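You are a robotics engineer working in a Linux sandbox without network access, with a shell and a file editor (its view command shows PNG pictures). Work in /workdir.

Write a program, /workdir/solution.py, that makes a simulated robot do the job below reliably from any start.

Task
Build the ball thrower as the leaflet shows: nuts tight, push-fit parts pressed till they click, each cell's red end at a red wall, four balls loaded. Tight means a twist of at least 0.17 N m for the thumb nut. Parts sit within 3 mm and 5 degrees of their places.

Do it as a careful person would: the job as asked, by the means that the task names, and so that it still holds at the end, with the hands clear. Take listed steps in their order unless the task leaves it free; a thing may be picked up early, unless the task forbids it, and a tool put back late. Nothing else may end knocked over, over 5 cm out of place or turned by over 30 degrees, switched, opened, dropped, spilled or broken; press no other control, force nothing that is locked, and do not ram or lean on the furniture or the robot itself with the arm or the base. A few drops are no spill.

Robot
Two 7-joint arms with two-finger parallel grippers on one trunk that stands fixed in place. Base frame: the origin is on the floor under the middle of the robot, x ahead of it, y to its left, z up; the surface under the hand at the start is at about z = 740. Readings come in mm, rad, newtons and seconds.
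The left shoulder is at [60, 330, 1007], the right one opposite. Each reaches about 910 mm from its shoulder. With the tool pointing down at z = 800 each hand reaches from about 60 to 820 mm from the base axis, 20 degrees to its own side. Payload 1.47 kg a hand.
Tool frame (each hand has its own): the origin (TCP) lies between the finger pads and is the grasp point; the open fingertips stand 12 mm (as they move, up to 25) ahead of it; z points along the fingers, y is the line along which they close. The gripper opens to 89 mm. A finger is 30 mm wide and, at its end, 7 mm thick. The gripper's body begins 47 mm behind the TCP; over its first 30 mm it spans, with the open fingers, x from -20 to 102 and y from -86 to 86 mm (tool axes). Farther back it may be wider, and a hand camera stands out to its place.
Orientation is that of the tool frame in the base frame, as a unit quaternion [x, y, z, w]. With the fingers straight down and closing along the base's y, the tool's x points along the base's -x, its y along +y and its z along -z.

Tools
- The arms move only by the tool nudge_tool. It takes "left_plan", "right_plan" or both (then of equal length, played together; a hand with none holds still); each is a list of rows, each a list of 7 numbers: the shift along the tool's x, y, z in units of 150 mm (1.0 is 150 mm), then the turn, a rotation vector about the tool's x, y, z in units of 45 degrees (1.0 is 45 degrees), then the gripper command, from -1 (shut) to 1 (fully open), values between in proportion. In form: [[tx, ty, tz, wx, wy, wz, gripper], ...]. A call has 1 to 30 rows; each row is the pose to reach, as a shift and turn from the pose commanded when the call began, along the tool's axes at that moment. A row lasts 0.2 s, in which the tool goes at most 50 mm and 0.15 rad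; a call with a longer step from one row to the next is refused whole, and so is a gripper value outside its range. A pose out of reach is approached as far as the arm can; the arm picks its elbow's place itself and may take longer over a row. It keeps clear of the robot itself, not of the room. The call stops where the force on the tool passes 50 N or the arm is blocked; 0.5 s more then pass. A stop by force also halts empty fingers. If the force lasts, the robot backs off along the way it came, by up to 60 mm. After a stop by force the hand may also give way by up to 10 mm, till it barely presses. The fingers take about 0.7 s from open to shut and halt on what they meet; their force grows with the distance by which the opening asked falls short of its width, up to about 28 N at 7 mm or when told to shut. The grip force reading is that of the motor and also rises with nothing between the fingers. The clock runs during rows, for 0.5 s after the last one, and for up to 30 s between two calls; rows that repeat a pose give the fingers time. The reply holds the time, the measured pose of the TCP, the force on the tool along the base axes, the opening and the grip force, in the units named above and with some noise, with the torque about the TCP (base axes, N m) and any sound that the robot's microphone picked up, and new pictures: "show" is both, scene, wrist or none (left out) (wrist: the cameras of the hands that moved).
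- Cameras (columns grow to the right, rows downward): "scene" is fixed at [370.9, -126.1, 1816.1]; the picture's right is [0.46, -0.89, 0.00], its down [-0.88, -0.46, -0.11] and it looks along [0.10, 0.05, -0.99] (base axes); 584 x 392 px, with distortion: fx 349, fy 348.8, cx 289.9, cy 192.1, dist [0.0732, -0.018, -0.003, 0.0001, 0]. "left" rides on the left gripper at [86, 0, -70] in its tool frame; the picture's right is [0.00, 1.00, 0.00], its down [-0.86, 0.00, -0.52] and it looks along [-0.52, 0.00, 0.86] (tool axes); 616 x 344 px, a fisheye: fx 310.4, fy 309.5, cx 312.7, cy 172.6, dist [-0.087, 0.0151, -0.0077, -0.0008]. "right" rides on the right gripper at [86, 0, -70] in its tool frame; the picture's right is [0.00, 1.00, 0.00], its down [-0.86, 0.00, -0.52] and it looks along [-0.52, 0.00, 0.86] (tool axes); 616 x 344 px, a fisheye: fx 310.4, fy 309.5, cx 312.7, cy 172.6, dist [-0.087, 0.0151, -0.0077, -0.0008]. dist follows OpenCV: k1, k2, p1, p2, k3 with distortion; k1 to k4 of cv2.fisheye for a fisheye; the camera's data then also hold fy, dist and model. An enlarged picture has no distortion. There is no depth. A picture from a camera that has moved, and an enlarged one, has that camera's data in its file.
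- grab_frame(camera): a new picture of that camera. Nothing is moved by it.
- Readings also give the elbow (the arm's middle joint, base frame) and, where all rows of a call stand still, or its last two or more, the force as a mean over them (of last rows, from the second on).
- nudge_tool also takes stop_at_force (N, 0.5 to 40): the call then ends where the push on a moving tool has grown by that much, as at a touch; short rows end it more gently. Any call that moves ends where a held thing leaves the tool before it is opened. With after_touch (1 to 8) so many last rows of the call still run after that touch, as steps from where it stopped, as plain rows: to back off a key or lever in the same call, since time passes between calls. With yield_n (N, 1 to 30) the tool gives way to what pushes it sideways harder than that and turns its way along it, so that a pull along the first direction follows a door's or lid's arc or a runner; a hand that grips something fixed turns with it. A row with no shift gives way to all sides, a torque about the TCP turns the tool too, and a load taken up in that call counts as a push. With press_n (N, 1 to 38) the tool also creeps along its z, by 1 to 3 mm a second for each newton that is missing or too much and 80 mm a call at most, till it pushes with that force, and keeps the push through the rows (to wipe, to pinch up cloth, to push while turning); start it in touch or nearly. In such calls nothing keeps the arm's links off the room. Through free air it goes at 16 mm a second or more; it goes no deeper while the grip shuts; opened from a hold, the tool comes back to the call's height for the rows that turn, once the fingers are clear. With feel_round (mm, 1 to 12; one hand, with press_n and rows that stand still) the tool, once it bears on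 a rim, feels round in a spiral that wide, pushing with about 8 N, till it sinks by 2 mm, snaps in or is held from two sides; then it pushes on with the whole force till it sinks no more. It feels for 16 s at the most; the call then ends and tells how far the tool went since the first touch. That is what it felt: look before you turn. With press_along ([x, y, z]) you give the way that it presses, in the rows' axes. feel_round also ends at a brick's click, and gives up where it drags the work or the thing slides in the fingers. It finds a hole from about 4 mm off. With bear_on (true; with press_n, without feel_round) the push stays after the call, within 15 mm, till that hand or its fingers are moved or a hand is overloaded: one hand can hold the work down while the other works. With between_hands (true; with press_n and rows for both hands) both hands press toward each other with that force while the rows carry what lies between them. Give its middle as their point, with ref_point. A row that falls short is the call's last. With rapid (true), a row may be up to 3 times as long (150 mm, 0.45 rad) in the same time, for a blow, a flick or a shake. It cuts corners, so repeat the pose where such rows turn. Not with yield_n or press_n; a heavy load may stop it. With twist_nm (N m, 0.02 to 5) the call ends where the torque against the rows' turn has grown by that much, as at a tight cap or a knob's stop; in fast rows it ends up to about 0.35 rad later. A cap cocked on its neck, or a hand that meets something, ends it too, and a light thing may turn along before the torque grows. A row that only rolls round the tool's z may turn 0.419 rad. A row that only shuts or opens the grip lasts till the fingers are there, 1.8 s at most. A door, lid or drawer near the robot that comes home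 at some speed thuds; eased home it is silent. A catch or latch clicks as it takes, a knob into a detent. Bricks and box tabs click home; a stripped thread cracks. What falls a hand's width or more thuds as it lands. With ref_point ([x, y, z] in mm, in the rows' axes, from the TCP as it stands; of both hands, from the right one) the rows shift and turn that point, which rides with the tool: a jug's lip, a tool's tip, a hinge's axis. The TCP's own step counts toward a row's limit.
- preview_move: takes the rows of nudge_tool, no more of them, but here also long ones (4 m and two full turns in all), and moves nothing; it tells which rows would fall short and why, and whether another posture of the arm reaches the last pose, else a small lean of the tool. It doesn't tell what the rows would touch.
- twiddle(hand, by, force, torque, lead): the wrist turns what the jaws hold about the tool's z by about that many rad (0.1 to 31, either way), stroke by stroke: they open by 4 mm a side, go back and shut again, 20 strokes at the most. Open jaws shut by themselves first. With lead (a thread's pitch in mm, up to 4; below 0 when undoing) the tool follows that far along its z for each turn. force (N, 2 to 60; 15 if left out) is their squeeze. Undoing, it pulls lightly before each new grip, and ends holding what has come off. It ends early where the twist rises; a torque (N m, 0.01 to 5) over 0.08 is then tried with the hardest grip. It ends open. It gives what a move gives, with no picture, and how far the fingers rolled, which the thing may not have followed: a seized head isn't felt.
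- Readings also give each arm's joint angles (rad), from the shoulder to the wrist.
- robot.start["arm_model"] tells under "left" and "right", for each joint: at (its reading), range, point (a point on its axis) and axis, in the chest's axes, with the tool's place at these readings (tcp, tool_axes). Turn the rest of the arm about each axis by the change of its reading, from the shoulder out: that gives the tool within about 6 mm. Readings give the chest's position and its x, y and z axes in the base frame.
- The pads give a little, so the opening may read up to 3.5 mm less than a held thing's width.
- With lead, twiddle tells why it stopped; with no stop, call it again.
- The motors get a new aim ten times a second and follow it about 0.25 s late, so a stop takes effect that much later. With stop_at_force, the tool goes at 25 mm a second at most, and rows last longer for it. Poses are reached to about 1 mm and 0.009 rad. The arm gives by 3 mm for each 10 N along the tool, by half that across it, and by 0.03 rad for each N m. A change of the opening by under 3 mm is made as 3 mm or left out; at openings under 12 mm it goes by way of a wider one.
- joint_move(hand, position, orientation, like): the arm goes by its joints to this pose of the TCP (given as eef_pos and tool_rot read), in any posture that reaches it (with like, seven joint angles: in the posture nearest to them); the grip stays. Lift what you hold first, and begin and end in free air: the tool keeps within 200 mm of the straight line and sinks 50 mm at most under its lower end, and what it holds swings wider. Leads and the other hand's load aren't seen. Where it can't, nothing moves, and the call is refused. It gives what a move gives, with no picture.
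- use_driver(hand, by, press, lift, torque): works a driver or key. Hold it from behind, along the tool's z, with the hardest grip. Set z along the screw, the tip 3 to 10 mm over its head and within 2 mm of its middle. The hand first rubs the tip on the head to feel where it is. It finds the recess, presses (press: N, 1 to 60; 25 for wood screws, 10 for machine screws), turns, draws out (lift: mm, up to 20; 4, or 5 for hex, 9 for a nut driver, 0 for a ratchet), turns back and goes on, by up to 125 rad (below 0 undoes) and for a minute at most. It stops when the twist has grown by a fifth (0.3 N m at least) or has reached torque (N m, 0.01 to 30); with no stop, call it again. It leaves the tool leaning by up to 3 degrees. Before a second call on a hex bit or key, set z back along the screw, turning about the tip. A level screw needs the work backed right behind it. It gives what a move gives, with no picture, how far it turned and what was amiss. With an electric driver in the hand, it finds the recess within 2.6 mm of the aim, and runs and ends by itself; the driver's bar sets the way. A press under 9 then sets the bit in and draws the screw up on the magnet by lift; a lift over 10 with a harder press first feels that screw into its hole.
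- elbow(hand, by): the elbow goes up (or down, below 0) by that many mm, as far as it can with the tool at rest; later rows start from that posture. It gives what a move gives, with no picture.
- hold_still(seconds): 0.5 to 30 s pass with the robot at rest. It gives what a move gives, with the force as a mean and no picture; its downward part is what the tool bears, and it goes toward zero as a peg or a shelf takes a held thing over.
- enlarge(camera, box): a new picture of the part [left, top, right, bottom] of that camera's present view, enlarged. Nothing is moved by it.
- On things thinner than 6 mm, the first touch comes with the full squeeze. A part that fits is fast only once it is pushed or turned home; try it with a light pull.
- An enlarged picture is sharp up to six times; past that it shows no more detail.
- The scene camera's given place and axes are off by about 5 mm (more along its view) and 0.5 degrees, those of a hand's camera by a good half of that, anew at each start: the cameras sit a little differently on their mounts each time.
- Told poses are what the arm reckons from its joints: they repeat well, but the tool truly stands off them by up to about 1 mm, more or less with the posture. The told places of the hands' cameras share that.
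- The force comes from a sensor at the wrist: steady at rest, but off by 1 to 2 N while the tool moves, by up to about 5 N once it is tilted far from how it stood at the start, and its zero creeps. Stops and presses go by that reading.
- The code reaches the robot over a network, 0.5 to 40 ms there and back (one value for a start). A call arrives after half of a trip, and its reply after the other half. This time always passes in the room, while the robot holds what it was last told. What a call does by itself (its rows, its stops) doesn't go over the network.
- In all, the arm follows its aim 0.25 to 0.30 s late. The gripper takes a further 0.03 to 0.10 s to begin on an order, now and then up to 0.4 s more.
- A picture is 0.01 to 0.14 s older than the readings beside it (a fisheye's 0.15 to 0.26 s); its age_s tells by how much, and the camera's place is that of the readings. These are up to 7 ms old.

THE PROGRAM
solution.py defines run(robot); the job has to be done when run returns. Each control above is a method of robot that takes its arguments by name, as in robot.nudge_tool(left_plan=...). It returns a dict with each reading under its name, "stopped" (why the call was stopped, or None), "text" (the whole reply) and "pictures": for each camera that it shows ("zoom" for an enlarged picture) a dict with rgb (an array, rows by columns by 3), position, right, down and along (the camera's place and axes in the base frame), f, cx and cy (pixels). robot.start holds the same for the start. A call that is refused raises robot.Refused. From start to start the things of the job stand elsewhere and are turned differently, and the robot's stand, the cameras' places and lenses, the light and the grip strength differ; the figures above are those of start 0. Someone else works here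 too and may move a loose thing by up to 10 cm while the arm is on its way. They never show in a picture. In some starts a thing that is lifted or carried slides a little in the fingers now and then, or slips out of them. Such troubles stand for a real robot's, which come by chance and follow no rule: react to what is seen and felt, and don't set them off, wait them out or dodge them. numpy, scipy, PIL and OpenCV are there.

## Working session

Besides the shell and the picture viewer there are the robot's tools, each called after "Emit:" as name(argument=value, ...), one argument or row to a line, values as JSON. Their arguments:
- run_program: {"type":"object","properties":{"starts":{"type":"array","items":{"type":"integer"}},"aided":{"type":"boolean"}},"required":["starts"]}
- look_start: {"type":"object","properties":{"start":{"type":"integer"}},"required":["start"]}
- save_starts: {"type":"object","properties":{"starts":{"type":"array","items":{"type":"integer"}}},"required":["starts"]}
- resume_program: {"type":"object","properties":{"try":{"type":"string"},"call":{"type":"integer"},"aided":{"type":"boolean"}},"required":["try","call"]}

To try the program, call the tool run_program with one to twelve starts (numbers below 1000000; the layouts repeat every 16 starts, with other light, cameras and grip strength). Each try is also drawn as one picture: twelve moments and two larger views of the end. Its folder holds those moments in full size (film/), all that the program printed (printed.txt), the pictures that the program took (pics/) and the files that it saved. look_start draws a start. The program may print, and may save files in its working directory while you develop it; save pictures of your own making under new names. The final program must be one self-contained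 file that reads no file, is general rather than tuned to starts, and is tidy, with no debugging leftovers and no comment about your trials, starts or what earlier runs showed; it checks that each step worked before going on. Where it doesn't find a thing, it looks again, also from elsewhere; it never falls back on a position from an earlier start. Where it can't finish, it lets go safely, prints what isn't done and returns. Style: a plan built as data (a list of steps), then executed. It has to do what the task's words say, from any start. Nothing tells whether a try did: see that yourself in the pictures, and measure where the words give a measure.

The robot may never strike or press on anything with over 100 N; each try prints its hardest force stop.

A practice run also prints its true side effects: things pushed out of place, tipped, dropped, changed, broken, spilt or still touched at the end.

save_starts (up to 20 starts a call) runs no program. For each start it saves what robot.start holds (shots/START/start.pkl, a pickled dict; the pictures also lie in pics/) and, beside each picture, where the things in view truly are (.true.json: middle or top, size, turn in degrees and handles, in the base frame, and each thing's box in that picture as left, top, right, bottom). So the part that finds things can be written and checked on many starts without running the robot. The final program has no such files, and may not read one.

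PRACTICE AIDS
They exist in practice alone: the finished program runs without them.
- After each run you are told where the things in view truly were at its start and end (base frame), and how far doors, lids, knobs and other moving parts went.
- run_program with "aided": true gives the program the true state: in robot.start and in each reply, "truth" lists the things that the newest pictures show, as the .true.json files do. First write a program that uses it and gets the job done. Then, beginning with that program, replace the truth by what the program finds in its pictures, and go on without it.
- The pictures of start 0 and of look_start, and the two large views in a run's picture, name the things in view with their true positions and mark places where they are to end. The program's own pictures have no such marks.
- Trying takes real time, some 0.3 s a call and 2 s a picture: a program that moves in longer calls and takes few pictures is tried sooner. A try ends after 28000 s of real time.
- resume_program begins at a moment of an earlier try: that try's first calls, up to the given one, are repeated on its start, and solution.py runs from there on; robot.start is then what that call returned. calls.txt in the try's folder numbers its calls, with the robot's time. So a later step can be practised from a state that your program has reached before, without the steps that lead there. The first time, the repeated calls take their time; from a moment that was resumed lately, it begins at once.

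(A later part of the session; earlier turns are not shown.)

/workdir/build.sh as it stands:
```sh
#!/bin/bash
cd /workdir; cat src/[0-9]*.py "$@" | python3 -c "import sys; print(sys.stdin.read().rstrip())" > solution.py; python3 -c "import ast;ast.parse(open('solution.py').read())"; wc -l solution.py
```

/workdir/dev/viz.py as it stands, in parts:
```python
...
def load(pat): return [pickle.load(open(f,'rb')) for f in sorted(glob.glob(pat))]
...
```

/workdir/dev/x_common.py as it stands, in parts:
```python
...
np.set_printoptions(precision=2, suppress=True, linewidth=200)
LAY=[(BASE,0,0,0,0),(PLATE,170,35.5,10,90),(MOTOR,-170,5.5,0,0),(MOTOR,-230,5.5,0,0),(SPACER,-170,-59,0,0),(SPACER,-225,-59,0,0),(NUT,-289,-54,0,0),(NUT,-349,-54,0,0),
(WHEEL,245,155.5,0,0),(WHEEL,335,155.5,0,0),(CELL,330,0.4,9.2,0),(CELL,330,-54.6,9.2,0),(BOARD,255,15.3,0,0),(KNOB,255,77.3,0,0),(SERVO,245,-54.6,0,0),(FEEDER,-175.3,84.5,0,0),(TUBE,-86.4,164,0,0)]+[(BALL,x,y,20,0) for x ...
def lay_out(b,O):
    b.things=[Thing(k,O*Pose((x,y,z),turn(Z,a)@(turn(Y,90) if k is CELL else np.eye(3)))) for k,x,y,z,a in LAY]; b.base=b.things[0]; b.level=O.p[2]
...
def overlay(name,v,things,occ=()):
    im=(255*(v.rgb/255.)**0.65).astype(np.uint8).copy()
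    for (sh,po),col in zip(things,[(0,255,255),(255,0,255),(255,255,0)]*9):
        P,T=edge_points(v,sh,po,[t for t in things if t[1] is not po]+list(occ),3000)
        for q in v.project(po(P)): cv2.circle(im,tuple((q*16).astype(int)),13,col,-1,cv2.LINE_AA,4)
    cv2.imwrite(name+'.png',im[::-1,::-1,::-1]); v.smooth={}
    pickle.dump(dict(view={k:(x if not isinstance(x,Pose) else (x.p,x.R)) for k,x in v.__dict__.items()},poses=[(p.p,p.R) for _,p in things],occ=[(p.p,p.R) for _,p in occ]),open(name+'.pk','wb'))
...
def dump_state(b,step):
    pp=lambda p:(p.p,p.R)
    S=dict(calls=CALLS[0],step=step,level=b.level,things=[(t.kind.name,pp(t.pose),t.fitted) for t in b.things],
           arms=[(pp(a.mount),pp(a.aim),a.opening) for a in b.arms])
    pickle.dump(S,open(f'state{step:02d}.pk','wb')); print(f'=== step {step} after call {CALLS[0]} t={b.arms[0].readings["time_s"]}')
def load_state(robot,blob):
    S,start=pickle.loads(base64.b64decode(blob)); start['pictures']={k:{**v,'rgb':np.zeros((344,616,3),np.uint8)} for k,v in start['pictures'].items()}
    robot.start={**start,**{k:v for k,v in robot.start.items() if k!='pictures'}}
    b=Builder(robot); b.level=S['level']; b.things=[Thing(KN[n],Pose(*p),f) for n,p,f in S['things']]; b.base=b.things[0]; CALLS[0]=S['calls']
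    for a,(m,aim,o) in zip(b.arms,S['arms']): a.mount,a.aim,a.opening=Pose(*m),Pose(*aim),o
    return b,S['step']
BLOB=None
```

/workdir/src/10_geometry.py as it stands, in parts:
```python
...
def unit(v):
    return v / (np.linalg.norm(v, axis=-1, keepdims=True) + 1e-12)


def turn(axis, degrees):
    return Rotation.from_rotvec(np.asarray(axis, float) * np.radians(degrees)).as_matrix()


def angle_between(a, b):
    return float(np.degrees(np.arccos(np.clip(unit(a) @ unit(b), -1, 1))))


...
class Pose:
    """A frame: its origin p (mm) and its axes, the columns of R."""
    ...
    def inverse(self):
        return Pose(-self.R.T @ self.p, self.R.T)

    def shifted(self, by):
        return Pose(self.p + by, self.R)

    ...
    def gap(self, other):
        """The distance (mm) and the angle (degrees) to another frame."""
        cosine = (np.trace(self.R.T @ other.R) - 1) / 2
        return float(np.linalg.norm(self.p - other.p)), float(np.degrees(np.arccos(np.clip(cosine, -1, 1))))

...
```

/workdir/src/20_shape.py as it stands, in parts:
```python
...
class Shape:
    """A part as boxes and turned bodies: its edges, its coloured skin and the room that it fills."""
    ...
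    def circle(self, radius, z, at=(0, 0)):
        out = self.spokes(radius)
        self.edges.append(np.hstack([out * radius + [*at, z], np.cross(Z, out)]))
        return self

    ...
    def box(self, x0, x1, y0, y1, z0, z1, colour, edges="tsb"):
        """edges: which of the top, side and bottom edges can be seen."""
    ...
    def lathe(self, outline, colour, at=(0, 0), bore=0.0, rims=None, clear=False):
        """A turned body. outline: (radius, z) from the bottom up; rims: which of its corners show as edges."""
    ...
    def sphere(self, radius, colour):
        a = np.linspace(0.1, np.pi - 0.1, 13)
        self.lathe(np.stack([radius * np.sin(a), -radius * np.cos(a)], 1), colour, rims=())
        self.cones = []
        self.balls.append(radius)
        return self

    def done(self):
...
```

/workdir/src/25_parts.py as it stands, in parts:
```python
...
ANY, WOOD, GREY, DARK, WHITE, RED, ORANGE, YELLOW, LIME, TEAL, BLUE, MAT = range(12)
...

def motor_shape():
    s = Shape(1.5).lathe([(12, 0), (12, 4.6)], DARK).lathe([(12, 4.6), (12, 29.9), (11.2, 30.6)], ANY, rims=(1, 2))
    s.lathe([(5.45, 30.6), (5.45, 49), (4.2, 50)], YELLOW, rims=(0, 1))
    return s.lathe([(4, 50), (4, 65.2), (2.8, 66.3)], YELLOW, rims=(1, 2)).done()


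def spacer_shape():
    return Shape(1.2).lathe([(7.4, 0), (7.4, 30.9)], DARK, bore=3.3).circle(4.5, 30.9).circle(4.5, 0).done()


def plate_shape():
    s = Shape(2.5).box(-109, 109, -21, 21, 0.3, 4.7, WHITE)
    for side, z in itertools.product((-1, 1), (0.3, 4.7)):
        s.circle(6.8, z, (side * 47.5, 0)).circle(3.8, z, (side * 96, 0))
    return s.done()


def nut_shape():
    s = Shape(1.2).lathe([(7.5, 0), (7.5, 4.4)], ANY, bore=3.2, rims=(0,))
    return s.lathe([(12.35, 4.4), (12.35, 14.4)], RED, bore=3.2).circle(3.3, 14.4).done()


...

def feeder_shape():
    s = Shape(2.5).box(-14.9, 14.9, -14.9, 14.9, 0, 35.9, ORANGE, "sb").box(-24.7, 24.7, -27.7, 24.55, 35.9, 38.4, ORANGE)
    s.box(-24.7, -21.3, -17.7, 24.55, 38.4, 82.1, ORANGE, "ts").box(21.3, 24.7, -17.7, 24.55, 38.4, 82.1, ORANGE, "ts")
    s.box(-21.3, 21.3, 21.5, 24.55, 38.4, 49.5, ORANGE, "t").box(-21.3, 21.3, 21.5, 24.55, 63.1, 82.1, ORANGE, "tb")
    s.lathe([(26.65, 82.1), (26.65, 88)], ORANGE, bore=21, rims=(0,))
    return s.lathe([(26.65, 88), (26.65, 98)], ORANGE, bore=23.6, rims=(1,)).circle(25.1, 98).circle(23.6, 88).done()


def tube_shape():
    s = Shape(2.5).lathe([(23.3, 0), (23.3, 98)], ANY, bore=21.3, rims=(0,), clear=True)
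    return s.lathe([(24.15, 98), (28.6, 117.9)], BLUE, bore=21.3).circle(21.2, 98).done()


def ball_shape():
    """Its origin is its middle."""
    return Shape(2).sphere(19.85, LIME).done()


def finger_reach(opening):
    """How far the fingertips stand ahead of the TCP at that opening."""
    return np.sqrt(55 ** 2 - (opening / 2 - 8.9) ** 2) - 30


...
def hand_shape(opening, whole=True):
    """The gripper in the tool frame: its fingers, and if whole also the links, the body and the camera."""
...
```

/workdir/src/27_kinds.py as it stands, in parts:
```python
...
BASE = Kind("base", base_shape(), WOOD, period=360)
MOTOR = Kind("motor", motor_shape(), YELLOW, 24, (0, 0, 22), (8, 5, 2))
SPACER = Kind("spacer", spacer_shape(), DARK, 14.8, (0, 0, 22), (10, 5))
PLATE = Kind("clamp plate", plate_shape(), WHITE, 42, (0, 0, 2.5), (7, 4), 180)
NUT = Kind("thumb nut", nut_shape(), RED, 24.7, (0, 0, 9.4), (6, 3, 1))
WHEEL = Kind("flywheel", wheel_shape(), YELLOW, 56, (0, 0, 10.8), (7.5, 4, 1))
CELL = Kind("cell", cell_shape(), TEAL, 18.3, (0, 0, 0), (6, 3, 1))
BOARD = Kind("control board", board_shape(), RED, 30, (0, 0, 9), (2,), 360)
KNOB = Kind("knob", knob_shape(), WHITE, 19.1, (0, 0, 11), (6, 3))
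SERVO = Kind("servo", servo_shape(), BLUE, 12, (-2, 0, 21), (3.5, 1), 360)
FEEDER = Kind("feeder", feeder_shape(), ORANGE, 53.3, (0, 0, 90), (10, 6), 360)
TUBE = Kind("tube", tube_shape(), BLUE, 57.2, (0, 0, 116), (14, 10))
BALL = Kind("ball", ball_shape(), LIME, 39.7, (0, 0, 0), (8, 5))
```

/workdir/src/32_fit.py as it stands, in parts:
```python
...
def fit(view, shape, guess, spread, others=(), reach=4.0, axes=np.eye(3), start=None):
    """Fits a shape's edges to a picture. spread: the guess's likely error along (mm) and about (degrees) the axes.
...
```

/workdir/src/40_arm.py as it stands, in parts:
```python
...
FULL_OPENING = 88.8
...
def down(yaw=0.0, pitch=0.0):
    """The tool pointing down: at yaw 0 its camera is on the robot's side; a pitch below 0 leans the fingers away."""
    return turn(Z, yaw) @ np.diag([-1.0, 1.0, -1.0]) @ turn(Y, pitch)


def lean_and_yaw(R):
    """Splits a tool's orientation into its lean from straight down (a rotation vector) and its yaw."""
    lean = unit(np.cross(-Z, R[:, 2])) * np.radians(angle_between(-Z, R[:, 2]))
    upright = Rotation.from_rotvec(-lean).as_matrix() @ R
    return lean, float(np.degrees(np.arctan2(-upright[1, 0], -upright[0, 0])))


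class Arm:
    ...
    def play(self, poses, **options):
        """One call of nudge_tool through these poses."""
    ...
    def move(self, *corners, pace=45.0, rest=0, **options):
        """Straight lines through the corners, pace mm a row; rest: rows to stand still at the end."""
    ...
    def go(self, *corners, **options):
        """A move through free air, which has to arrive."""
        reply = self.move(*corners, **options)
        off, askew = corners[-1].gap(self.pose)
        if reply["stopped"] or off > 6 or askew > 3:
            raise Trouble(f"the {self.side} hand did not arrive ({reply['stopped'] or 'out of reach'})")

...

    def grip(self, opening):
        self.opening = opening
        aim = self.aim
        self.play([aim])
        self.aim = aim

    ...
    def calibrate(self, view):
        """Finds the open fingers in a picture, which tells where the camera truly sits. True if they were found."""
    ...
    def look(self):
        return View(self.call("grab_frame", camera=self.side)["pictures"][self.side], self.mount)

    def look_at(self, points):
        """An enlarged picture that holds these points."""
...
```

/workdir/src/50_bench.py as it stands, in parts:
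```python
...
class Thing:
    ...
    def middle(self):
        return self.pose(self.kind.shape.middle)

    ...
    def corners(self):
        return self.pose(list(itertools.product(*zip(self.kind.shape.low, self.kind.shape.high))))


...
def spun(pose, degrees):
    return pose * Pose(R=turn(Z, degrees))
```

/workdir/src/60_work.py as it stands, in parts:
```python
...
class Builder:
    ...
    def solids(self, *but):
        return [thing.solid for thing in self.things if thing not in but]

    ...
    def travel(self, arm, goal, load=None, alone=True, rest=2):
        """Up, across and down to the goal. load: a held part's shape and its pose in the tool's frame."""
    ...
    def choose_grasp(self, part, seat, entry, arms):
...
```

```bash
cd /workdir && python3 - <<'E'
s=open('src/25_parts.py').read()
old=s[s.index("def motor_shape"):s.index("def plate_shape")]
new='''def motor_shape():
    s = Shape(1.5).lathe([(12.1, 0), (12.1, 4.8)], DARK).lathe([(12.1, 4.8), (12.1, 30.3), (11.3, 31)], ANY, rims=(1, 2))
    s.lathe([(5.5, 31), (5.5, 49.6), (4.2, 50.8)], YELLOW, rims=(0, 1))
    return s.lathe([(4, 50.8), (4, 65.8), (2.8, 67)], YELLOW, rims=(1, 2)).done()


def spacer_shape():
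    return Shape(1.2).lathe([(7.5, 0), (7.5, 31.2)], DARK, bore=3.3).circle(4.55, 31.2).circle(4.55, 0).done()


'''
s=s.replace(old,new)
s=s.replace("lathe([(7.5, 0), (7.5, 4.4)], ANY, bore=3.2, rims=(0,))","lathe([(7.5, 0), (7.5, 4.7)], ANY, bore=3.2, rims=(0,))").replace("s.lathe([(12.35, 4.4), (12.35, 14.4)], RED, bore=3.2).circle(3.3, 14.4)","s.lathe([(12.5, 4.7), (12.5, 14.75)], RED, bore=3.2).circle(3.3, 14.75)")
old=s[s.index("def feeder_shape"):s.index("def finger_reach")]
new='''def feeder_shape():
    s = Shape(2.5).box(-15, 15, -15, 15, 0, 36.5, ORANGE, "sb").box(-25, 25, -28, 24.8, 36.5, 39, ORANGE)
    s.box(-25, -21.6, -18, 24.8, 39, 83.4, ORANGE, "ts").box(21.6, 25, -18, 24.8, 39, 83.4, ORANGE, "ts")
    s.box(-21.6, 21.6, 21.8, 24.8, 39, 50.2, ORANGE, "t").box(-21.6, 21.6, 21.8, 24.8, 64, 83.4, ORANGE, "tb")
    s.lathe([(26.95, 83.4), (26.95, 89.4)], ORANGE, bore=21.3, rims=(0,))
    return s.lathe([(26.95, 89.4), (26.95, 99.4)], ORANGE, bore=23.9, rims=(1,)).circle(25.4, 99.4).circle(23.9, 89.4).done()


def tube_shape():
    s = Shape(2.5).lathe([(23.55, 0), (23.55, 99.5)], ANY, bore=21.3, rims=(0,), clear=True)
    return s.lathe([(24.4, 99.5), (28.95, 119.5)], BLUE, bore=21.3).circle(21.1, 99.5).circle(26.65, 119.5).done()


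def ball_shape():
    """Its origin is its middle."""
    return Shape(2).sphere(20, LIME).done()


'''
s=s.replace(old,new)
open('src/25_parts.py','w').write(s)
s=open('src/27_kinds.py').read()
s=s.replace("DARK, 14.8,","DARK, 15,").replace("RED, 24.7, (0, 0, 9.4)","RED, 25, (0, 0, 9.7)").replace("ORANGE, 53.3, (0, 0, 90)","ORANGE, 54, (0, 0, 91)").replace("BLUE, 57.2, (0, 0, 116)","BLUE, 58, (0, 0, 117.5)").replace("LIME, 39.7","LIME, 40")
open('src/27_kinds.py','w').write(s)
s=open('dev/x_common.py').read()
s=s.replace("(MOTOR,-170,5.5,0,0),(MOTOR,-230,5.5,0,0),(SPACER,-170,-59,0,0),(SPACER,-225,-59,0,0),(NUT,-289,-54,0,0),(NUT,-349,-54,0,0)","(MOTOR,-170,5,0,0),(MOTOR,-230,5,0,0),(SPACER,-170,-60,0,0),(SPACER,-225,-60,0,0),(NUT,-290,-55,0,0),(NUT,-350,-55,0,0)").replace("-86.4,164","-85,165").replace("-175.3,84.5","-175,85").replace("155.5","155").replace("35.5","35").replace("0.4,9.2","0,9.2").replace("-54.6","-55").replace("15.3","15").replace("77.3","77")
open('dev/x_common.py','w').write(s)
E
cut -c1-420 runs/010_start0/printed.txt
```

```text
True [-0.12  1.46 -3.57]
True [ 1.65 -0.39  1.13]
=== step 0 after call 0 t=0.0
motor left cost 3.7320610938905965 lean 0.00011459665254114654
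 lying [-1.17  0.72  1.13 -0.03  0.02 -0.02] 0.69
   [14.6] nudge_tool {'stop_at_force': 6} pos [513.1 122.6 787.2] F [ 0.   0.4 -0.1] M [-0.06  0.    0.01] w 38.3 g 0.1 | 
 width 24.3 F [-0.3  0.1 -0.1] held [ 0.11  0.   38.97] t 15.6
  b base [-0.37  0.4  -0.97 -0.34  0.17  0.07] 0.36 held moved [ 0.44 -0.07 -0.11 -0.01 -0.   -0.  ] 0.63 | part-seat [ 0.53  0.22 18.35] [-0.63 -0.21  0.  ] w 24.3
   [20.3] nudge_tool {'stop_at_force': 4} pos [465.2 -96.6 817.9] F [-0.2  0.4 -0.3] M [-0.04  0.07  0.01] w 24.3 g 27.5 | stopped in row 4 (left hand): the force on the tool changed by as much as was asked; the commanded pose now lies on the row's line, as far along as the tool got
  after touch: off [ 0.49 -0.33 13.64]
   [22.5] nudge_tool {'press_n': 6, 'press_along': [np.float64(-0.005648767559820488), np.float64(-0.002850405742446625), np.float64(0.9999799831057412)]} pos [465.1 -96.7 817.8] F [-2.5  2.5  4.8] M [0.02 0.09 0.02] w 24.3 g 27.8 | 
  after press: off [ 0.59 -0.43 13.54]
  c base [-0.51  0.57 -0.97 -0.15  0.21  0.11] 0.36 held moved [ 0.12  0.1   0.08 -0.   -0.06 -0.  ] 0.64 | part-seat [ 0.69 -0.56 13.71] [-0.14  0.08 -0.  ] w 24.3
  final base [-0.26  0.06 -0.42  0.19 -0.05 -0.28] 0.41 part-seat [ 0.88 -0.34 -5.14] [-2.24 -0.57  0.01] 0.18
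  real 38
=== step 1 after call 14 t=26.6
motor left cost 3.524596185329924 lean 0.00011459665254114654
 lying [-1.35  0.4   1.35 -0.04  0.06 -0.03] 0.65
   [38.4] nudge_tool {'stop_at_force': 6} pos [511.9 183.1 787.1] F [-0.1 -0.1 -0.4] M [ 0.   -0.03  0.01] w 38.1 g 0.1 | 
 width 24.0 F [ 0.1  0.2 -0.3] held [ 0.18  0.   37.75] t 39.4
  b base [-0.47  0.46 -1.48 -0.15  0.12 -0.13] 0.45 held moved [-0.51  0.01 -0.77  0.06 -0.12 -0.  ] 0.6 | part-seat [ 0.48 -1.56 17.13] [-0.16 -0.13 -0.  ] w 24.0
   [44.9] nudge_tool {'stop_at_force': 4} pos [463.3  -1.  816.8] F [-0.2  0.2  0. ] M [0.01 0.03 0.01] w 24.0 g 27.8 | stopped in row 3 (left hand): the force on the tool changed by as much as was asked; the commanded pose now lies on the row's line, as far along as the tool got
  after touch: off [ 0.49 -0.45 13.54]
   [47.0] nudge_tool {'press_n': 6, 'press_along': [np.float64(-0.0008364742809172797), np.float64(-0.004394491676780734), np.float64(0.9999899943267831)]} pos [463.3  -1.  816.7] F [-3.1  1.4  4.3] M [0.02 0.09 0.  ] w 24.0 g 28.2 | 
  after press: off [ 0.49 -0.45 13.44]
  c base [-0.32  0.75 -1.44 -0.13  0.12 -0.08] 0.44 held moved [-0.24 -0.13  0.1  -0.05  0.21  0.  ] 0.61 | part-seat [ 0.66 -0.73 13.41] [-0.2   0.09 -0.  ] w 24.0
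  final base [-0.35  0.8  -1.62 -0.17  0.2  -0.06] 0.47 part-seat [ 0.69 -1.44  2.5 ] [-0.24  0.03 -0.  ] 0.62
  real 35
=== step 2 after call 28 t=51.2
spacer right cost 3.352628364135997 lean 0.00011459665254114654
 lying [-1.09 -0.1   1.34 -0.27  0.07 -0.06] 0.6
   [63.1] nudge_tool {'stop_at_force': 6} pos [450.1 121.  785.9] F [ 0.2 -0.1 -0.1] M [0.   0.03 0.01] w 28.9 g 0.0 | 
 width 14.3 F [ 0.1 -0.1  0.2] held [ 1.33  0.   36.67] t 64.0
  b base [-0.01  0.22  0.28 -0.27  0.06 -0.11] 0.63 held moved [-0.68 -0.27  0.07  0.5  -0.07  0.  ] 0.56 | part-seat [ 0.55 -0.07 52.49] [ 0.62 -0.3  -0.  ] w 14.3
   [72.2] nudge_tool {'stop_at_force': 4} pos [ 469.2 -145.1  803.8] F [-0.2 -0.1  0.6] M [-0.01 -0.01  0.  ] w 14.3 g 28.4 | stopped in row 19 (right hand): the force on the tool changed by as much as was asked; the commanded pose now lies on the row's line, as far along as the tool got
  after touch: off [-0.53  0.5   0.8 ]
  c base [-0.26  0.48  0.14 -0.16  0.01 -0.13] 0.48 held moved [-0.08  0.05 -0.01  0.07 -0.01  0.  ] 0.49 | part-seat [-0.34  0.47  0.95] [ 0.24 -0.12 -0.  ] w 14.3
  final base [ 0.07  0.52  0.07 -0.16  0.02 -0.11] 0.59 part-seat [-0.    0.35  0.92] [-0.05 -0.15  0.  ] 0.79
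  real 34
=== step 3 after call 40 t=74.9
spacer left cost 2.882238983528686 lean 0.00011459665254114654
 lying [-1.39  1.04  1.08 -0.3   0.16 -0.01] 0.69
   [83.8] nudge_tool {'stop_at_force': 6} pos [446.1 176.  785.6] F [0.  0.4 0.1] M [-0.06  0.    0.  ] w 29.2 g 0.1 | 
 width 14.9 F [-0.1  0.5  0. ] held [ 0.03  0.   36.42] t 84.7
  b base [-0.01 -0.08 -0.36 -0.34 -0.32 -0.3 ] 0.48 held moved [ 0.36 -0.07 -0.6   0.28  0.09 -0.  ] 0.55 | part-seat [-0.28 -0.7  53.47] [ 0.58 -0.13 -0.  ] w 14.9
   [92.2] nudge_tool {'stop_at_force': 4} pos [461.   47.3 803.6] F [0.  0.8 0.6] M [-0.13 -0.02  0.  ] w 14.9 g 27.6 | stopped in row 19 (left hand): the force on the tool changed by as much as was asked; the commanded pose now lies on the row's line, as far along as the tool got
  after touch: off [ 0.39 -0.17  1.17]
  c base [-0.27  0.52 -0.8  -0.04 -0.21 -0.24] 0.5 held moved [-0.23  0.15 -0.14  0.53 -0.21  0.  ] 0.46 | part-seat [ 0.48 -0.89  1.56] [ 0.73  0.11 -0.  ] w 14.9
  final base [-0.4   0.52 -1.19  0.06 -0.1  -0.25] 0.57 part-seat [ 0.86 -0.76  2.11] [ 0.02  0.27 -0.  ] 0.72
  real 27
=== step 4 after call 52 t=94.9
clamp plate right cost 4.060203812418937 lean 0.00011459665254114654
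 lying [ 0.12 -0.14 -0.6  -0.01  0.07 -0.01] 0.89
   [105.4] nudge_tool {'stop_at_force': 6} pos [ 553.9 -215.4  776.9] F [ 0.1  0.1 -0.2] M [-0.03  0.02  0.01] w 56.4 g 0.0 | 
 width 42.1 F [0.1 0.  0.1] held [-0.05  0.   19.5 ] t 107.2
  b base [-0.14  0.56 -0.31 -0.01  0.05 -0.04] 0.6 held moved [-0.31 -0.39  0.42  0.42 -0.14  0.03] 0.8 | part-seat [-0.58 -0.69 43.32] [ 0.27 -0.15 -0.2 ] w 42.1
   [116.6] nudge_tool {'stop_at_force': 4} pos [465.1 -48.6 816.6] F [0.1 0.4 0.3] M [-0.15  0.    0.01] w 42.1 g 27.5 | stopped in row 15 (right hand): the force on the tool changed by as much as was asked; the commanded pose now lies on the row's line, as far along as the tool got
  after touch: off [-0.36  0.32  1.12]
  c base [-0.23  0.29  0.11 -0.05  0.17 -0.05] 0.66 held moved [-0.1  -0.04 -0.23 -0.18 -0.02  0.02] 0.78 | part-seat [-0.47  0.56  0.44] [-0.03 -0.12 -0.16] w 42.1
  final base [-0.35 -0.09  0.14 -0.27  0.12 -0.04] 0.62 part-seat [-0.47  0.49 -0.11] [ 0.1  -0.16 -0.22] 0.84
  real 29
=== step 5 after call 65 t=119.2
thumb nut left cost 3.400037322283767 lean 0.00011459665254114654
 lying [-0.47  1.88  1.35 -0.04  0.11 -0.03] 0.75
   [129.1] nudge_tool {'stop_at_force': 6} pos [449.  240.4 777.3] F [0.3 0.4 0.1] M [-0.06  0.04  0.  ] w 38.9 g 0.1 | 
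 width 24.0 F [0.2 0.4 0.2] held [-0.32  0.   27.85] t 130.3
  b base [ 0.6  -1.04  0.71 -0.75 -0.12 -0.15] 0.6 held moved [ 0.7  -0.01 -0.42  0.28 -0.77  0.  ] 0.66 | part-seat [-0.53  1.19 15.48] [ 0.08 -1.21 -0.  ] w 24.0
   [137.0] nudge_tool {'stop_at_force': 4} pos [ 465.8 -144.5  836.8] F [-0.2  0.2  0.5] M [-0.06 -0.06 -0.01] w 24.0 g 27.6 | stopped in row 6 (left hand): the force on the tool changed by as much as was asked; the commanded pose now lies on the row's line, as far along as the tool got
  after touch: off [-0.49  0.23  4.95]
   [198.7] twiddle {'hand': 'left', 'by': 25, 'torque': 0.25, 'lead': 1.0} pos [ 464.2 -144.8  834.8] F [0.3 0.2 0.1] M [-0.03  0.04  0.  ] w 36.5 g 0.1 | fingers rolled: 16.406 / strokes: 6
  after twiddle: off [-0.23 -1.38  2.95]
   [259.4] twiddle {'hand': 'left', 'by': 25, 'torque': 0.25, 'lead': 1.0} pos [ 461.9 -144.8  834.5] F [-0.1  0.1 -0.2] M [-0.03 -0.01  0.  ] w 35.1 g 0.1 | fingers rolled: 16.057 / strokes: 6
  after twiddle: off [-0.3  -3.68  2.65]
  final base [ 0.37 -2.61  0.03 -0.46 -0.01 -1.48] 0.68 part-seat [-0.27 -0.55  2.02] [-0.29 -0.2  -0.  ] 0.72
  real 229
=== step 6 after call 79 t=262.3
thumb nut left cost 2.8402784828108603 lean 0.00011459665254114654
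 lying [-0.86  1.84  1.14 -0.17  0.14 -0.02] 0.78
   [270.2] nudge_tool {'stop_at_force': 6} pos [448.4 300.  775.8] F [ 0.3  0.  -0.1] M [-0.01  0.06  0.  ] w 38.3 g 0.0 | 
 width 24.0 F [ 0.3  0.  -0.1] held [ 0.13  0.   26.56] t 271.2
  b base [ 0.62 -2.56 -0.29 -0.33 -0.03 -1.36] 0.55 held moved [ 0.44 -0.19  0.22 -1.38 -0.16 -0.  ] 0.68 | part-seat [ 0.46  0.63 16.53] [-1.81 -0.34  0.  ] w 24.0
   [276.2] nudge_tool {'stop_at_force': 4} pos [461.4  47.1 839.6] F [-0.5  0.   0.1] M [0.01 0.01 0.  ] w 24.0 g 27.4 | stopped in row 5 (left hand): the force on the tool changed by as much as was asked; the commanded pose now lies on the row's line, as far along as the tool got
  after touch: off [ 0.23  0.15 11.33]
   [338.5] twiddle {'hand': 'left', 'by': 25, 'torque': 0.25, 'lead': 1.0} pos [460.1  47.6 838.5] F [ 0.4  0.2 -0.2] M [-0.03  0.06  0.01] w 36.5 g 0.0 | fingers rolled: 17.104 / strokes: 6
  after twiddle: off [-0.31 -1.14 10.23]
   [398.4] twiddle {'hand': 'left', 'by': 25, 'torque': 0.25, 'lead': 1.0} pos [459.4  47.8 837.7] F [-0.5  0.  -0.2] M [-0.01 -0.07  0.  ] w 35.1 g 0.1 | fingers rolled: 15.708 / strokes: 6
  after twiddle: off [-0.53 -1.83  9.43]
  final base [-0.15 -4.5   0.17 -0.22  0.08 -1.36] 0.46 part-seat [-0.64 -0.4   2.41] [-0.06  0.03 -0.  ] 0.74
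  real 249
=== step 7 after call 91 t=401.4
```

```bash
cd /workdir && python3 - <<'E'
import pickle
d=pickle.load(open('shots/0/start.pkl','rb'))
print([k for k in d]); print(d['text'][:1800])
for j in ('at','range'): print(j,d['arm_model']['left'][j], d['arm_model']['right'][j])
E
grep -h "joints allow" runs/*/printed.txt | head -5
```

```text
['stopped', 'text', 'time_s', 'left_eef_pos', 'left_tool_rot', 'left_wrist_force', 'left_moment', 'left_grip_width', 'left_grasp_force', 'left_joint angles', 'left_elbow', 'right_eef_pos', 'right_tool_rot', 'right_wrist_force', 'right_moment', 'right_grip_width', 'right_grasp_force', 'right_joint angles', 'right_elbow', 'chest position', 'chest axes', 'pictures', 'arm_model']
time_s: 0.0
left_eef_pos: [365.1, 141.1, 1083.6]
left_tool_rot: [0.0, 1.0, 0.001, 0.0]
left_wrist_force: [0.0, 0.0, 0.0]
left_moment: [0.0, 0.0, 0.0]
left_grip_width: 88.8
left_grasp_force: 0.0
left_joint angles: [1.072, -0.445, -0.401, 2.096, -0.171, 1.463, -2.417]
left_elbow: [38.0, 412.1, 1292.0]
right_eef_pos: [417.0, -201.0, 1076.3]
right_tool_rot: [0.001, 1.0, 0.001, 0.0]
right_wrist_force: [0.0, 0.0, 0.0]
right_moment: [0.0, 0.0, 0.0]
right_grip_width: 88.8
right_grasp_force: 0.0
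right_joint angles: [1.405, -0.543, -0.803, 2.049, -0.382, 1.496, -2.431]
right_elbow: [76.8, -454.9, 1276.9]
chest position: [-0.0, 0.2, 1007.0]
chest axes: [[1.0, 0.0004, 0.0], [-0.0004, 1.0, 0.0], [0.0, 0.0, 1.0]]
at [1.07111, -0.44506, -0.4009, 2.09614, -0.17104, 1.46206, -2.41728] [1.40447, -0.5435, -0.8025, 2.04849, -0.38153, 1.4954, -2.43072]
range [[-3.05433, 3.05433], [-2.02458, 2.05949], [-3.05433, 3.05433], [-0.05236, 3.15905], [-3.05433, 3.05433], [-1.65806, 3.10669], [-3.05433, 3.05433]] [[-3.05433, 3.05433], [-2.02458, 2.05949], [-3.05433, 3.05433], [-0.05236, 3.15905], [-3.05433, 3.05433], [-1.65806, 3.10669], [-3.05433, 3.05433]]
right joints allow a turn about the tool's z of: [6.283, -0.349]
right joints allow a turn about the tool's z of: [6.283, -0.349]
right joints allow a turn about the tool's z of: [6.283, -0.175]
   [2.2] nudge_tool {} pos [ 350.  -329.8  996.6] F [-0.1  0.1  0. ] M [-0.03 -0.01  0.01] w 88.8 g 0.1 | right joints allow a turn about the tool's z of: [6.283, -2.094]
   [4.4] nudge_tool {} pos [471.9   1.6 918.2] F [ 0.   0.2 -0.2] M [-0.04 -0.02 -0.01] w 88.8 g 0.1 | left joints allow a turn about the tool's z of: [0.873, -5.236]
```

```bash
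cd /workdir && python3 - <<'E'
s=open('src/40_arm.py').read()
s=s.replace('''    def grip(self, opening):''','''    def roll_room(self):
        """How far (rad) the wrist can still roll backward and forward."""
        wound = -self.sign * self.readings[self.side + "_joint angles"][6]
        return -2.8 - wound, 2.8 - wound

    def roll(self, angle, sink=0.0, pace=0.41, **options):
        """Rolls the tool about its z (rad) while it sinks along it."""
        count = int(abs(angle) / pace) + 1
        shares = np.arange(1, count + 1) / count
        return self.play([self.aim * Pose(share * sink * Z, turn(Z, np.degrees(share * angle))) for share in shares],
                         **options)

    def grip(self, opening):''')
open('src/40_arm.py','w').write(s)
E
cat > dev/x3.py <<'E'
P=lambda x,y,z,R=np.eye(3):Pose((x,y,z),R)
SEATS=[(MOTOR,P(47.5,-50,18),12,0),(MOTOR,P(-47.5,-50,18),12,0),(SPACER,P(96,-50,18),47,0),(SPACER,P(-96,-50,18),47,0),(PLATE,P(0,-50,49),36,0),(NUT,P(96,-50,54),11,0),(NUT,P(-96,-50,54),11,0),
(WHEEL,P(-47.5,-50,68),17,25),(WHEEL,P(47.5,-50,68),17,25),(CELL,P(-78,16,28.7,turn(Y,90)),17,25),(CELL,P(-78,56,28.7,turn(Y,90)),17,25),(BOARD,P(78,38,18),6,25),(KNOB,P(88,38,36.5),12,20),(SERVO,P(0,61.5,35.5),16,20),(FEEDER,P(0,6,18),9,25),(TUBE,P(0,6,107.4),10,20)]+[(BALL,P(0,6,242),0,0)]*4
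def pad(t,m): 
    c=t.corners; return c+m*unit(c-c.mean(0))
def upright_to(pose,seat,kind):
    if kind.period: return min((spun(seat,a) for a in range(0,360,kind.period)),key=lambda s:s.gap(pose)[1])
    rel=seat.R.T@pose.R
    return spun(seat,np.degrees(np.arctan2(rel[1,0]-rel[0,1],rel[0,0]+rel[1,1])))
def screw(b,arm,part,tag):
    global VERBOSE
    axis=arm.pose
    for n in range(10):
        arm.grip(NUT.width+9); arm.roll(arm.roll_room()[0]); arm.play([arm.aim]*2)
        v=arm.look_at(pad(part,15)); occ=[arm.fingers]+b.solids(part)
        pose,q=fit(v,NUT.shape,part.pose,(1,1,2,.5,.5,.5),occ); part.pose=pose
        inhand=arm.pose.inverse()(pose(NUT.grip))
        print('  stroke',n,'nut in base',b.base.pose.inverse()(pose.p),round(q,2),'in hand',inhand,'tcp z',arm.pose.p[2])
        if n in(0,3): overlay(tag+f'n{n}',v,[part.solid],occ)
        arm.aim=arm.pose
        arm.move(Pose(np.r_[pose.p[:2],pose(NUT.grip)[2]+finger_reach(25)-5],down(lean_and_yaw(arm.pose.R)[1])))
        arm.grip(0); a=arm.roll_room()[1]; VERBOSE=True
        r=arm.roll(a,sink=a/6.28*1.0+(0.5 if n==0 else 0),twist_nm=0.25); print('   left',arm.roll_room()); 
        if r['stopped']:
            arm.play([arm.aim]*3); 
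            for _ in range(3):
                if arm.roll_room()[1]>0.2: arm.roll(0.1,pace=0.03); 
            VERBOSE=False; break
        VERBOSE=False
def one(b,k):
    global VERBOSE
    kind,seat,entry,press=SEATS[k]; tag=f's{k:02d}'
    part=next(t for t in b.things if t.kind is kind and not t.fitted)
    g=b.choose_grasp(part,b.base.pose*seat,entry,b.arms); arm=g.arm
    part.pose=spun(part.pose,g.pick_spin); tool=part.pose*g.hold
    print(kind.name,arm.side,'cost',g.cost,'lean',angle_between(tool.R[:,2],-Z))
    arm.opening=min(kind.width+14,FULL_OPENING)
    rise=part.corners[:,2].max()+15-tool(hand_shape(round(arm.opening)).points)[:,2].min()
    b.travel(arm,tool.shifted(rise*Z))
    v=arm.look_at(pad(part,12)); occ=[arm.fingers]+b.solids(part)
    pose,q=fit(v,kind.shape,part.pose,(3,3,0.5,0.2,0.2,2),occ); print(' lying',rel(pose,part.pose),round(q,2)); part.pose=pose
    overlay(tag+'a',v,[part.solid],occ)
    tool=part.pose*g.hold; arm.aim=arm.pose
    arm.move(tool,pace=5,stop_at_force=6); print('  at grasp',rel(arm.pose,tool))
    arm.grip(0); held=arm.pose.inverse()*part.pose; held.p[1]=0 
    print(' width',arm.width,'F',arm.force,'held',held.p,'t',arm.readings['time_s'])
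    S=spun(b.base.pose*seat,g.place_spin); b.things.remove(part)
    b.travel(arm,S.shifted((entry+9)*Z)*held.inverse(),load=(kind.shape,held)); 
    def measure(name):
        nonlocal held
        part.pose=arm.pose*held
        v=arm.look_at(np.vstack([pad(part,15),S.p+[[45,45,0],[-45,-45,0],[45,-45,0],[-45,45,0]]])); occ=[arm.fingers]+b.solids(b.base)
        base,qb=fit(v,BASE.shape,b.base.pose,(2,2,1.0,.2,.2,.5),occ+[part.solid])
        pose,q=fit(v,kind.shape,part.pose,(1.5,.5,.6,.5,1.2,.5),occ+[(BASE.shape,base)],axes=arm.pose.R)
        T=upright_to(pose,base*seat,kind)
        print(' ',name,'base',rel(base,b.base.pose),round(qb,2),'held moved',rel(pose,arm.pose*Pose(held.p,held.R)),round(q,2),'| part-seat',base.R.T@(pose.p-T.p),rel(pose,T)[3:],'w',arm.width)
        overlay(tag+name,v,[(BASE.shape,base),(kind.shape,pose)],occ)
        held=arm.pose.inverse()*pose
        return T
    T=measure('b'); goal=T*held.inverse(); off=lambda:np.r_[b.base.pose.R.T@(arm.pose.p-goal.p),rel(arm.pose,goal)[3:]]
    arm.aim=arm.pose; arm.go(goal.shifted((entry+6)*Z),goal.shifted((entry+3)*Z),pace=3); print('  above: off',off())
    if kind is not BALL:
        arm.aim=arm.pose
        arm.move(goal.shifted((entry+1.5)*Z),goal.shifted(-2*Z),pace=3,stop_at_force=4)
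        print('  after touch: off',off())
        along=list(arm.aim.R.T@-Z)
        if not press and off()[2]>(7 if kind is NUT else 3):
            arm.play([arm.aim]*8,press_n=10,press_along=along,feel_round=2); print('  after feel: off',off())
        if press:
            for f in (6,11,16,21,26,31):
                arm.heard=''
                arm.play([arm.aim]*6,press_n=f,press_along=list(arm.aim.R.T@-Z)); print('  after press: off',off())
                if 'click' in arm.heard: break
            arm.move(arm.pose.shifted(f*0.0*Z),rest=1)
        measure('c')
        if kind is NUT:
            part.pose=arm.pose*held; screw(b,arm,part,tag)
    arm.grip(kind.width+8); here=arm.aim
    arm.move(here.shifted(35*Z),pace=15,rest=2)
    part.pose=T; part.fitted=True
    if kind is not BALL:
        b.things.append(part)
        v=arm.look_at(np.vstack([pad(part,15),S.p+[[45,45,0],[-45,-45,0],[45,-45,0],[-45,45,0]]])); occ=[arm.fingers]+b.solids(b.base,part)
        base,qb=fit(v,BASE.shape,b.base.pose,(2,2,1.0,.2,.2,.5),occ+[part.solid]); T=upright_to(T,base*seat,kind)
        pose,q=fit(v,kind.shape,T,(.5,.5,3,1,1,1),occ+[(BASE.shape,base)],reach=6)
        print('  final base',rel(base,b.base.pose),round(qb,2),'part-seat',base.R.T@(pose.p-T.p),rel(pose,T)[3:],round(q,2))
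        overlay(tag+'d',v,[(BASE.shape,base),(kind.shape,pose)],occ)
        part.pose=b.base.pose*base.inverse()*pose
        if qb>0.35:
            new=Pose(np.r_[base.p[:2],b.base.pose.p[2]],turn(Z,base.heading)); mv=new*b.base.pose.inverse()
            for t in b.things:
                if t.fitted or t is b.base: t.pose=mv*t.pose
    else:
        overlay(tag+'d',arm.look(),[])
def run(robot):
    if BLOB: b,first=load_state(robot,BLOB)
    else:
        b=Builder(robot); lay_out(b,Pose((513.66,-47.26,748),turn(Z,-88.33))); first=0
        for a in b.arms: print(a.calibrate(a.lens),a.mount.p)
    for k in range(first,LAST):
        dump_state(b,k); t=time.time(); one(b,k); print('  real',round(time.time()-t))
    dump_state(b,LAST)
LAST=20
E
./build.sh dev/x_common.py dev/x3.py
```

```text
958 solution.py
```

Emit:
run_program(
  starts=[0],
)

```text
start 0: the program crashed; ended at 84 s after 44 calls; force stops 0; side effects: none; picture: runs/011_start0/film.png
truly, at the start (base frame, mm): thrower base middle [514.0, -47.0, 781.0], turned -88.0 degrees; clamp plate middle [554.0, -216.0, 760.0], turned 2.0 degrees; motor middle [514.0, 123.0, 781.0], turned -88.0 degrees; spacer middle [449.0, 121.0, 764.0], turned -88.0 degrees; motor middle [512.0, 183.0, 781.0], turned -88.0 degrees; spacer middle [447.0, 176.0, 764.0], turned -88.0 degrees; practice ball middle [589.0, 276.0, 768.0], turned -88.0 degrees; practice ball middle [591.0, 206.0, 768.0], turned -88.0 degrees; practice ball middle [659.0, 278.0, 768.0], turned -88.0 degrees; practice ball middle [661.0, 208.0, 768.0], turned -88.0 degrees; thumb nut middle [450.0, 242.0, 755.0], turned -88.0 degrees; flywheel middle [676.0, -287.0, 759.0], turned -88.0 degrees; lithium cell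 middle [469.0, -378.0, 757.0], turned -88.0 degrees; thumb nut middle [449.0, 302.0, 755.0], turned -88.0 degrees; flywheel middle [679.0, -377.0, 759.0], turned -88.0 degrees; lithium cell middle [524.0, -377.0, 757.0], turned -88.0 degrees
truly, at the end (base frame, mm): thrower base middle [514.0, -47.0, 781.0], turned -88.0 degrees; clamp plate middle [554.0, -216.0, 760.0], turned 2.0 degrees; motor middle [465.0, -96.0, 799.0], turned -118.0 degrees; spacer middle [466.0, -144.0, 782.0], turned -116.0 degrees; motor middle [463.0, -1.0, 799.0], turned -91.0 degrees; spacer middle [456.0, 98.0, 764.0], turned -168.0 degrees; practice ball middle [589.0, 276.0, 768.0], turned -88.0 degrees; practice ball middle [591.0, 206.0, 768.0], turned -88.0 degrees; practice ball middle [659.0, 278.0, 768.0], turned -88.0 degrees; practice ball middle [661.0, 208.0, 768.0], turned -88.0 degrees; thumb nut middle [450.0, 242.0, 755.0], turned -88.0 degrees; flywheel middle [676.0, -287.0, 759.0], turned -88.0 degrees; lithium cell middle [469.0, -378.0, 757.0], turned -88.0 degrees; thumb nut middle [449.0, 301.0, 755.0], turned -88.0 degrees; flywheel middle [679.0, -377.0, 759.0], turned -88.0 degrees; lithium cell middle [524.0, -377.0, 757.0], turned -88.0 degrees
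0.51 -0.23  0.28 -0.27  0.01 -0.07] 0.67 held moved [ 0.95 -0.44 -0.03  0.6  -0.84  0.  ] 0.59 | part-seat [ 0.7   0.93 55.09] [ 0.72 -0.94 -0.  ] w 14.3
  above: off [-0.38  0.65 50.48 -0.06 -0.22 -0.  ]
   [69.0] nudge_tool {'stop_at_force': 4} pos [ 466.9 -143.6  803.3] F [0.2 0.  0.4] M [-0.02 -0.01  0.01] w 14.3 g 27.6 | stopped in row 18 (right hand): the force on the tool changed by as much as was asked; the commanded pose now lies on the row's line, as far along as the tool got
  after touch: off [-0.01 -0.46 -0.52 -0.11  0.29 -0.01]
  c base [ 0.33 -0.46  0.06 -0.16  0.03 -0.14] 0.52 held moved [-0.19  0.3  -0.07  0.13 -0.17  0.  ] 0.56 | part-seat [-0.3  -0.09 -0.23] [ 0.15  0.2  -0.  ] w 14.3
  final base [ 0.64 -0.33 -0.   -0.14  0.03 -0.04] 0.59 part-seat [ 0.63  0.13 -0.89] [-0.07 -1.1  -0.  ] 0.81
  real 40
=== step 3 after call 38 t=71.7
spacer left cost 2.8808462443470813 lean 0.00011459665254114654
 lying [ 0.33  0.41 -0.51 -0.15  0.2   0.01] 0.68
   [80.6] nudge_tool {'stop_at_force': 6} pos [447.  177.2 784.3] F [0.1 0.5 0. ] M [-0.08  0.02  0.  ] w 29.2 g 0.0 | 
  at grasp [-0.4   0.48  0.17  0.1  -0.21  0.01]
 width 14.9 F [0.1 0.4 0.1] held [ 0.61  0.   36.81] t 81.6
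   [83.7] nudge_tool {} pos [461.7  47.4 890.8] F [-0.2  0.4 -0.4] M [-0.06 -0.03  0.  ] w 0.0 g 22.4 | heard: thud / stopped in row 8 (left hand): the held thing left the tool; the commanded pose is now the measured one
Traceback (most recent call last):
  File "solution.py", line 956, in run
    dump_state(b,k); t=time.time(); one(b,k); print('  real',round(time.time()-t))
                                    ~~~^^^^^
  File "solution.py", line 903, in one
    b.travel(arm,S.shifted((entry+9)*Z)*held.inverse(),load=(kind.shape,held));
    ~~~~~~~~^^^^^^^^^^^^^^^^^^^^^^^^^^^^^^^^^^^^^^^^^^^^^^^^^^^^^^^^^^^^^^^^^^
  File "solution.py", line 761, in travel
    arm.go(*rise, *arm.sweep(first, last), *fall, rest=rest)
    ~~~~~~^^^^^^^^^^^^^^^^^^^^^^^^^^^^^^^^^^^^^^^^^^^^^^^^^^
  File "solution.py", line 619, in go
    raise Trouble(f"the {self.side} hand did not arrive ({reply['stopped'] or 'out of reach'})")
<run_path>.Trouble: the left hand did not arrive (stopped in row 8 (left hand): the held thing left the tool; the commanded pose is now the measured one)
```

```bash
cd /workdir && cut -c1-300 runs/011_start0/printed.txt | head -60
```

```text
True [-0.12  1.46 -3.57]
True [ 1.65 -0.39  1.13]
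=== step 0 after call 0 t=0.0
motor left cost 3.7312331407518284 lean 0.00011459665254114654
 lying [-0.57  0.33 -0.18 -0.01 -0.01  0.  ] 0.72
   [15.1] nudge_tool {'stop_at_force': 6} pos [513.1 123.  786.4] F [-0.2  0.2 -0.2] M [-0.04 -0.03  0.01] w 38.3 g 0.1 | 
  at grasp [-0.3   0.23  0.34 -0.01  0.01  0.01]
 width 24.3 F [-0.1 -0.1  0. ] held [ 0.28  0.   38.78] t 16.0
  b base [-0.09 -0.24 -0.41 -0.09 -0.13 -0.28] 0.4 held moved [ 0.52  0.02 -0.46 -0.03 -0.02 -0.  ] 0.63 | part-seat [ 0.37  1.29 20.79] [ 0.09 -0.04 -0.  ] w 24.3
  above: off [ 0.04 -0.48 14.58 -0.09 -0.04 -0.  ]
   [22.5] nudge_tool {'stop_at_force': 4} pos [464.  -96.2 804.5] F [-0.6  1.1  2.7] M [-0.06  0.    0.02] w 24.3 g 28.0 | 
  after touch: off [ 0.34 -0.49 -0.52 -0.09 -0.04 -0.11]
  c base [-0.55  0.45 -0.87 -0.35  0.17  0.1 ] 0.35 held moved [ 0.5   0.11  0.22 -0.    0.04 -0.  ] 0.66 | part-seat [ 0.06 -1.1   0.18] [-0.28 -0.17 -0.  ] w 24.3
  final base [-0.17  0.36 -1.07 -0.31  0.21  0.09] 0.42 part-seat [ 0.13 -1.24  0.52] [-0.32 -0.16 -0.  ] 0.67
  real 41
=== step 1 after call 13 t=25.2
motor left cost 3.5243921559600313 lean 0.00011459665254114654
 lying [-0.21  0.26  0.2  -0.04  0.01  0.  ] 0.7
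   [37.2] nudge_tool {'stop_at_force': 6} pos [511.6 182.9 786.8] F [ 0.3 -0.1 -0.1] M [0.01 0.04 0.  ] w 38.1 g 0.0 | 
  at grasp [ 0.04 -0.01  0.32  0.07  0.02  0.1 ]
 width 24.0 F [0.2 0.2 0.1] held [-0.11  0.   38.6 ] t 38.1
  b base [-0.43  0.11 -1.48 -0.16  0.14 -0.2 ] 0.4 held moved [-0.1   0.08 -3.24 -0.    0.09 -0.  ] 0.61 | part-seat [ 0.32 -0.39 18.89] [-0.16 -0.11  0.  ] w 24.0
  above: off [-0.07  0.65 14.69  0.16 -0.11 -0.  ]
   [44.7] nudge_tool {'stop_at_force': 4} pos [462.8  -1.2 807.5] F [-0.4  0.   0.3] M [-0.05 -0.04  0.  ] w 24.0 g 27.9 | stopped in row 7 (left hand): the force on the tool changed by as much as was asked; the commanded pose now lies on the row's line, as far along as the tool got
  after touch: off [ 0.41 -0.27  0.89 -0.35  0.46 -0.11]
  c base [-0.29  0.15 -1.48 -0.02  0.11 -0.22] 0.47 held moved [ 0.15 -0.1  -0.11 -0.06  0.03 -0.  ] 0.63 | part-seat [ 0.25 -0.52  0.94] [ 0.39  0.59 -0.  ] w 24.0
  final base [-0.52  0.23 -1.58 -0.14  0.21 -0.16] 0.48 part-seat [ 0.2  -0.61  1.11] [-0.24  0.08 -0.  ] 0.67
  real 36
=== step 2 after call 25 t=47.4
spacer right cost 3.3516271488115423 lean 0.00011459665254114654
 lying [-0.02  0.51  0.11 -0.06  0.12  0.  ] 0.77
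   [59.2] nudge_tool {'stop_at_force': 6} pos [449.1 121.1 785.3] F [-0.3  0.1  0.2] M [-0.03 -0.05  0.  ] w 28.9 g 0.0 | 
  at grasp [-0.26 -0.29 -0.2   0.11  0.33  0.  ]
 width 14.3 F [-0.2  0.1  0.3] held [ 0.03  0.   37.29] t 60.1
  b base [ 0.51 -0.23  0.28 -0.27  0.01 -0.07] 0.67 held moved [ 0.95 -0.44 -0.03  0.6  -0.84  0.  ] 0.59 | part-seat [ 0.7   0.93 55.09] [ 0.72 -0.94 -0.  ] w 14.3
  above: off [-0.38  0.65 50.48 -0.06 -0.22 -0.  ]
   [69.0] nudge_tool {'stop_at_force': 4} pos [ 466.9 -143.6  803.3] F [0.2 0.  0.4] M [-0.02 -0.01  0.01] w 14.3 g 27.6 | stopped in row 18 (right hand): the force on the tool changed by as much as was asked; the commanded pose now lies on the row's line, as far along as the tool got
  after touch: off [-0.01 -0.46 -0.52 -0.11  0.29 -0.01]
  c base [ 0.33 -0.46  0.06 -0.16  0.03 -0.14] 0.52 held moved [-0.19  0.3  -0.07  0.13 -0.17  0.  ] 0.56 | part-seat [-0.3  -0.09 -0.23] [ 0.15  0.2  -0.  ] w 14.3
  final base [ 0.64 -0.33 -0.   -0.14  0.03 -0.04] 0.59 part-seat [ 0.63  0.13 -0.89] [-0.07 -1.1  -0.  ] 0.81
  real 40
=== step 3 after call 38 t=71.7
spacer left cost 2.8808462443470813 lean 0.00011459665254114654
 lying [ 0.33  0.41 -0.51 -0.15  0.2   0.01] 0.68
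   [80.6] nudge_tool {'stop_at_force': 6} pos [447.  177.2 784.3] F [0.1 0.5 0. ] M [-0.08  0.02  0.  ] w 29.2 g 0.0 | 
  at grasp [-0.4   0.48  0.17  0.1  -0.21  0.01]
 width 14.9 F [0.1 0.4 0.1] held [ 0.61  0.   36.81] t 81.6
   [83.7] nudge_tool {} pos [461.7  47.4 890.8] F [-0.2  0.4 -0.4] M [-0.06 -0.03  0.  ] w 0.0 g 22.4 | heard: thud / stopped in row 8 (left hand): the held thing left the tool; the commanded pose is now the measured one
Traceback (most recent call last):
  File "solution.py", line 956, in run
    dump_state(b,k); t=time.time(); one(b,k); print('  real',round(time.time()-t))
                                    ~~~^^^^^
  File "solution.py", line 903, in one
    b.travel(arm,S.shifted((entry+9)*Z)*held.inverse(),load=(kind.shape,held));
    ~~~~~~~~^^^^^^^^^^^^^^^^^^^^^^^^^^^^^^^^^^^^^^^^^^^^^^^^^^^^^^^^^^^^^^^^^^
  File "solution.py", line 761, in travel
```

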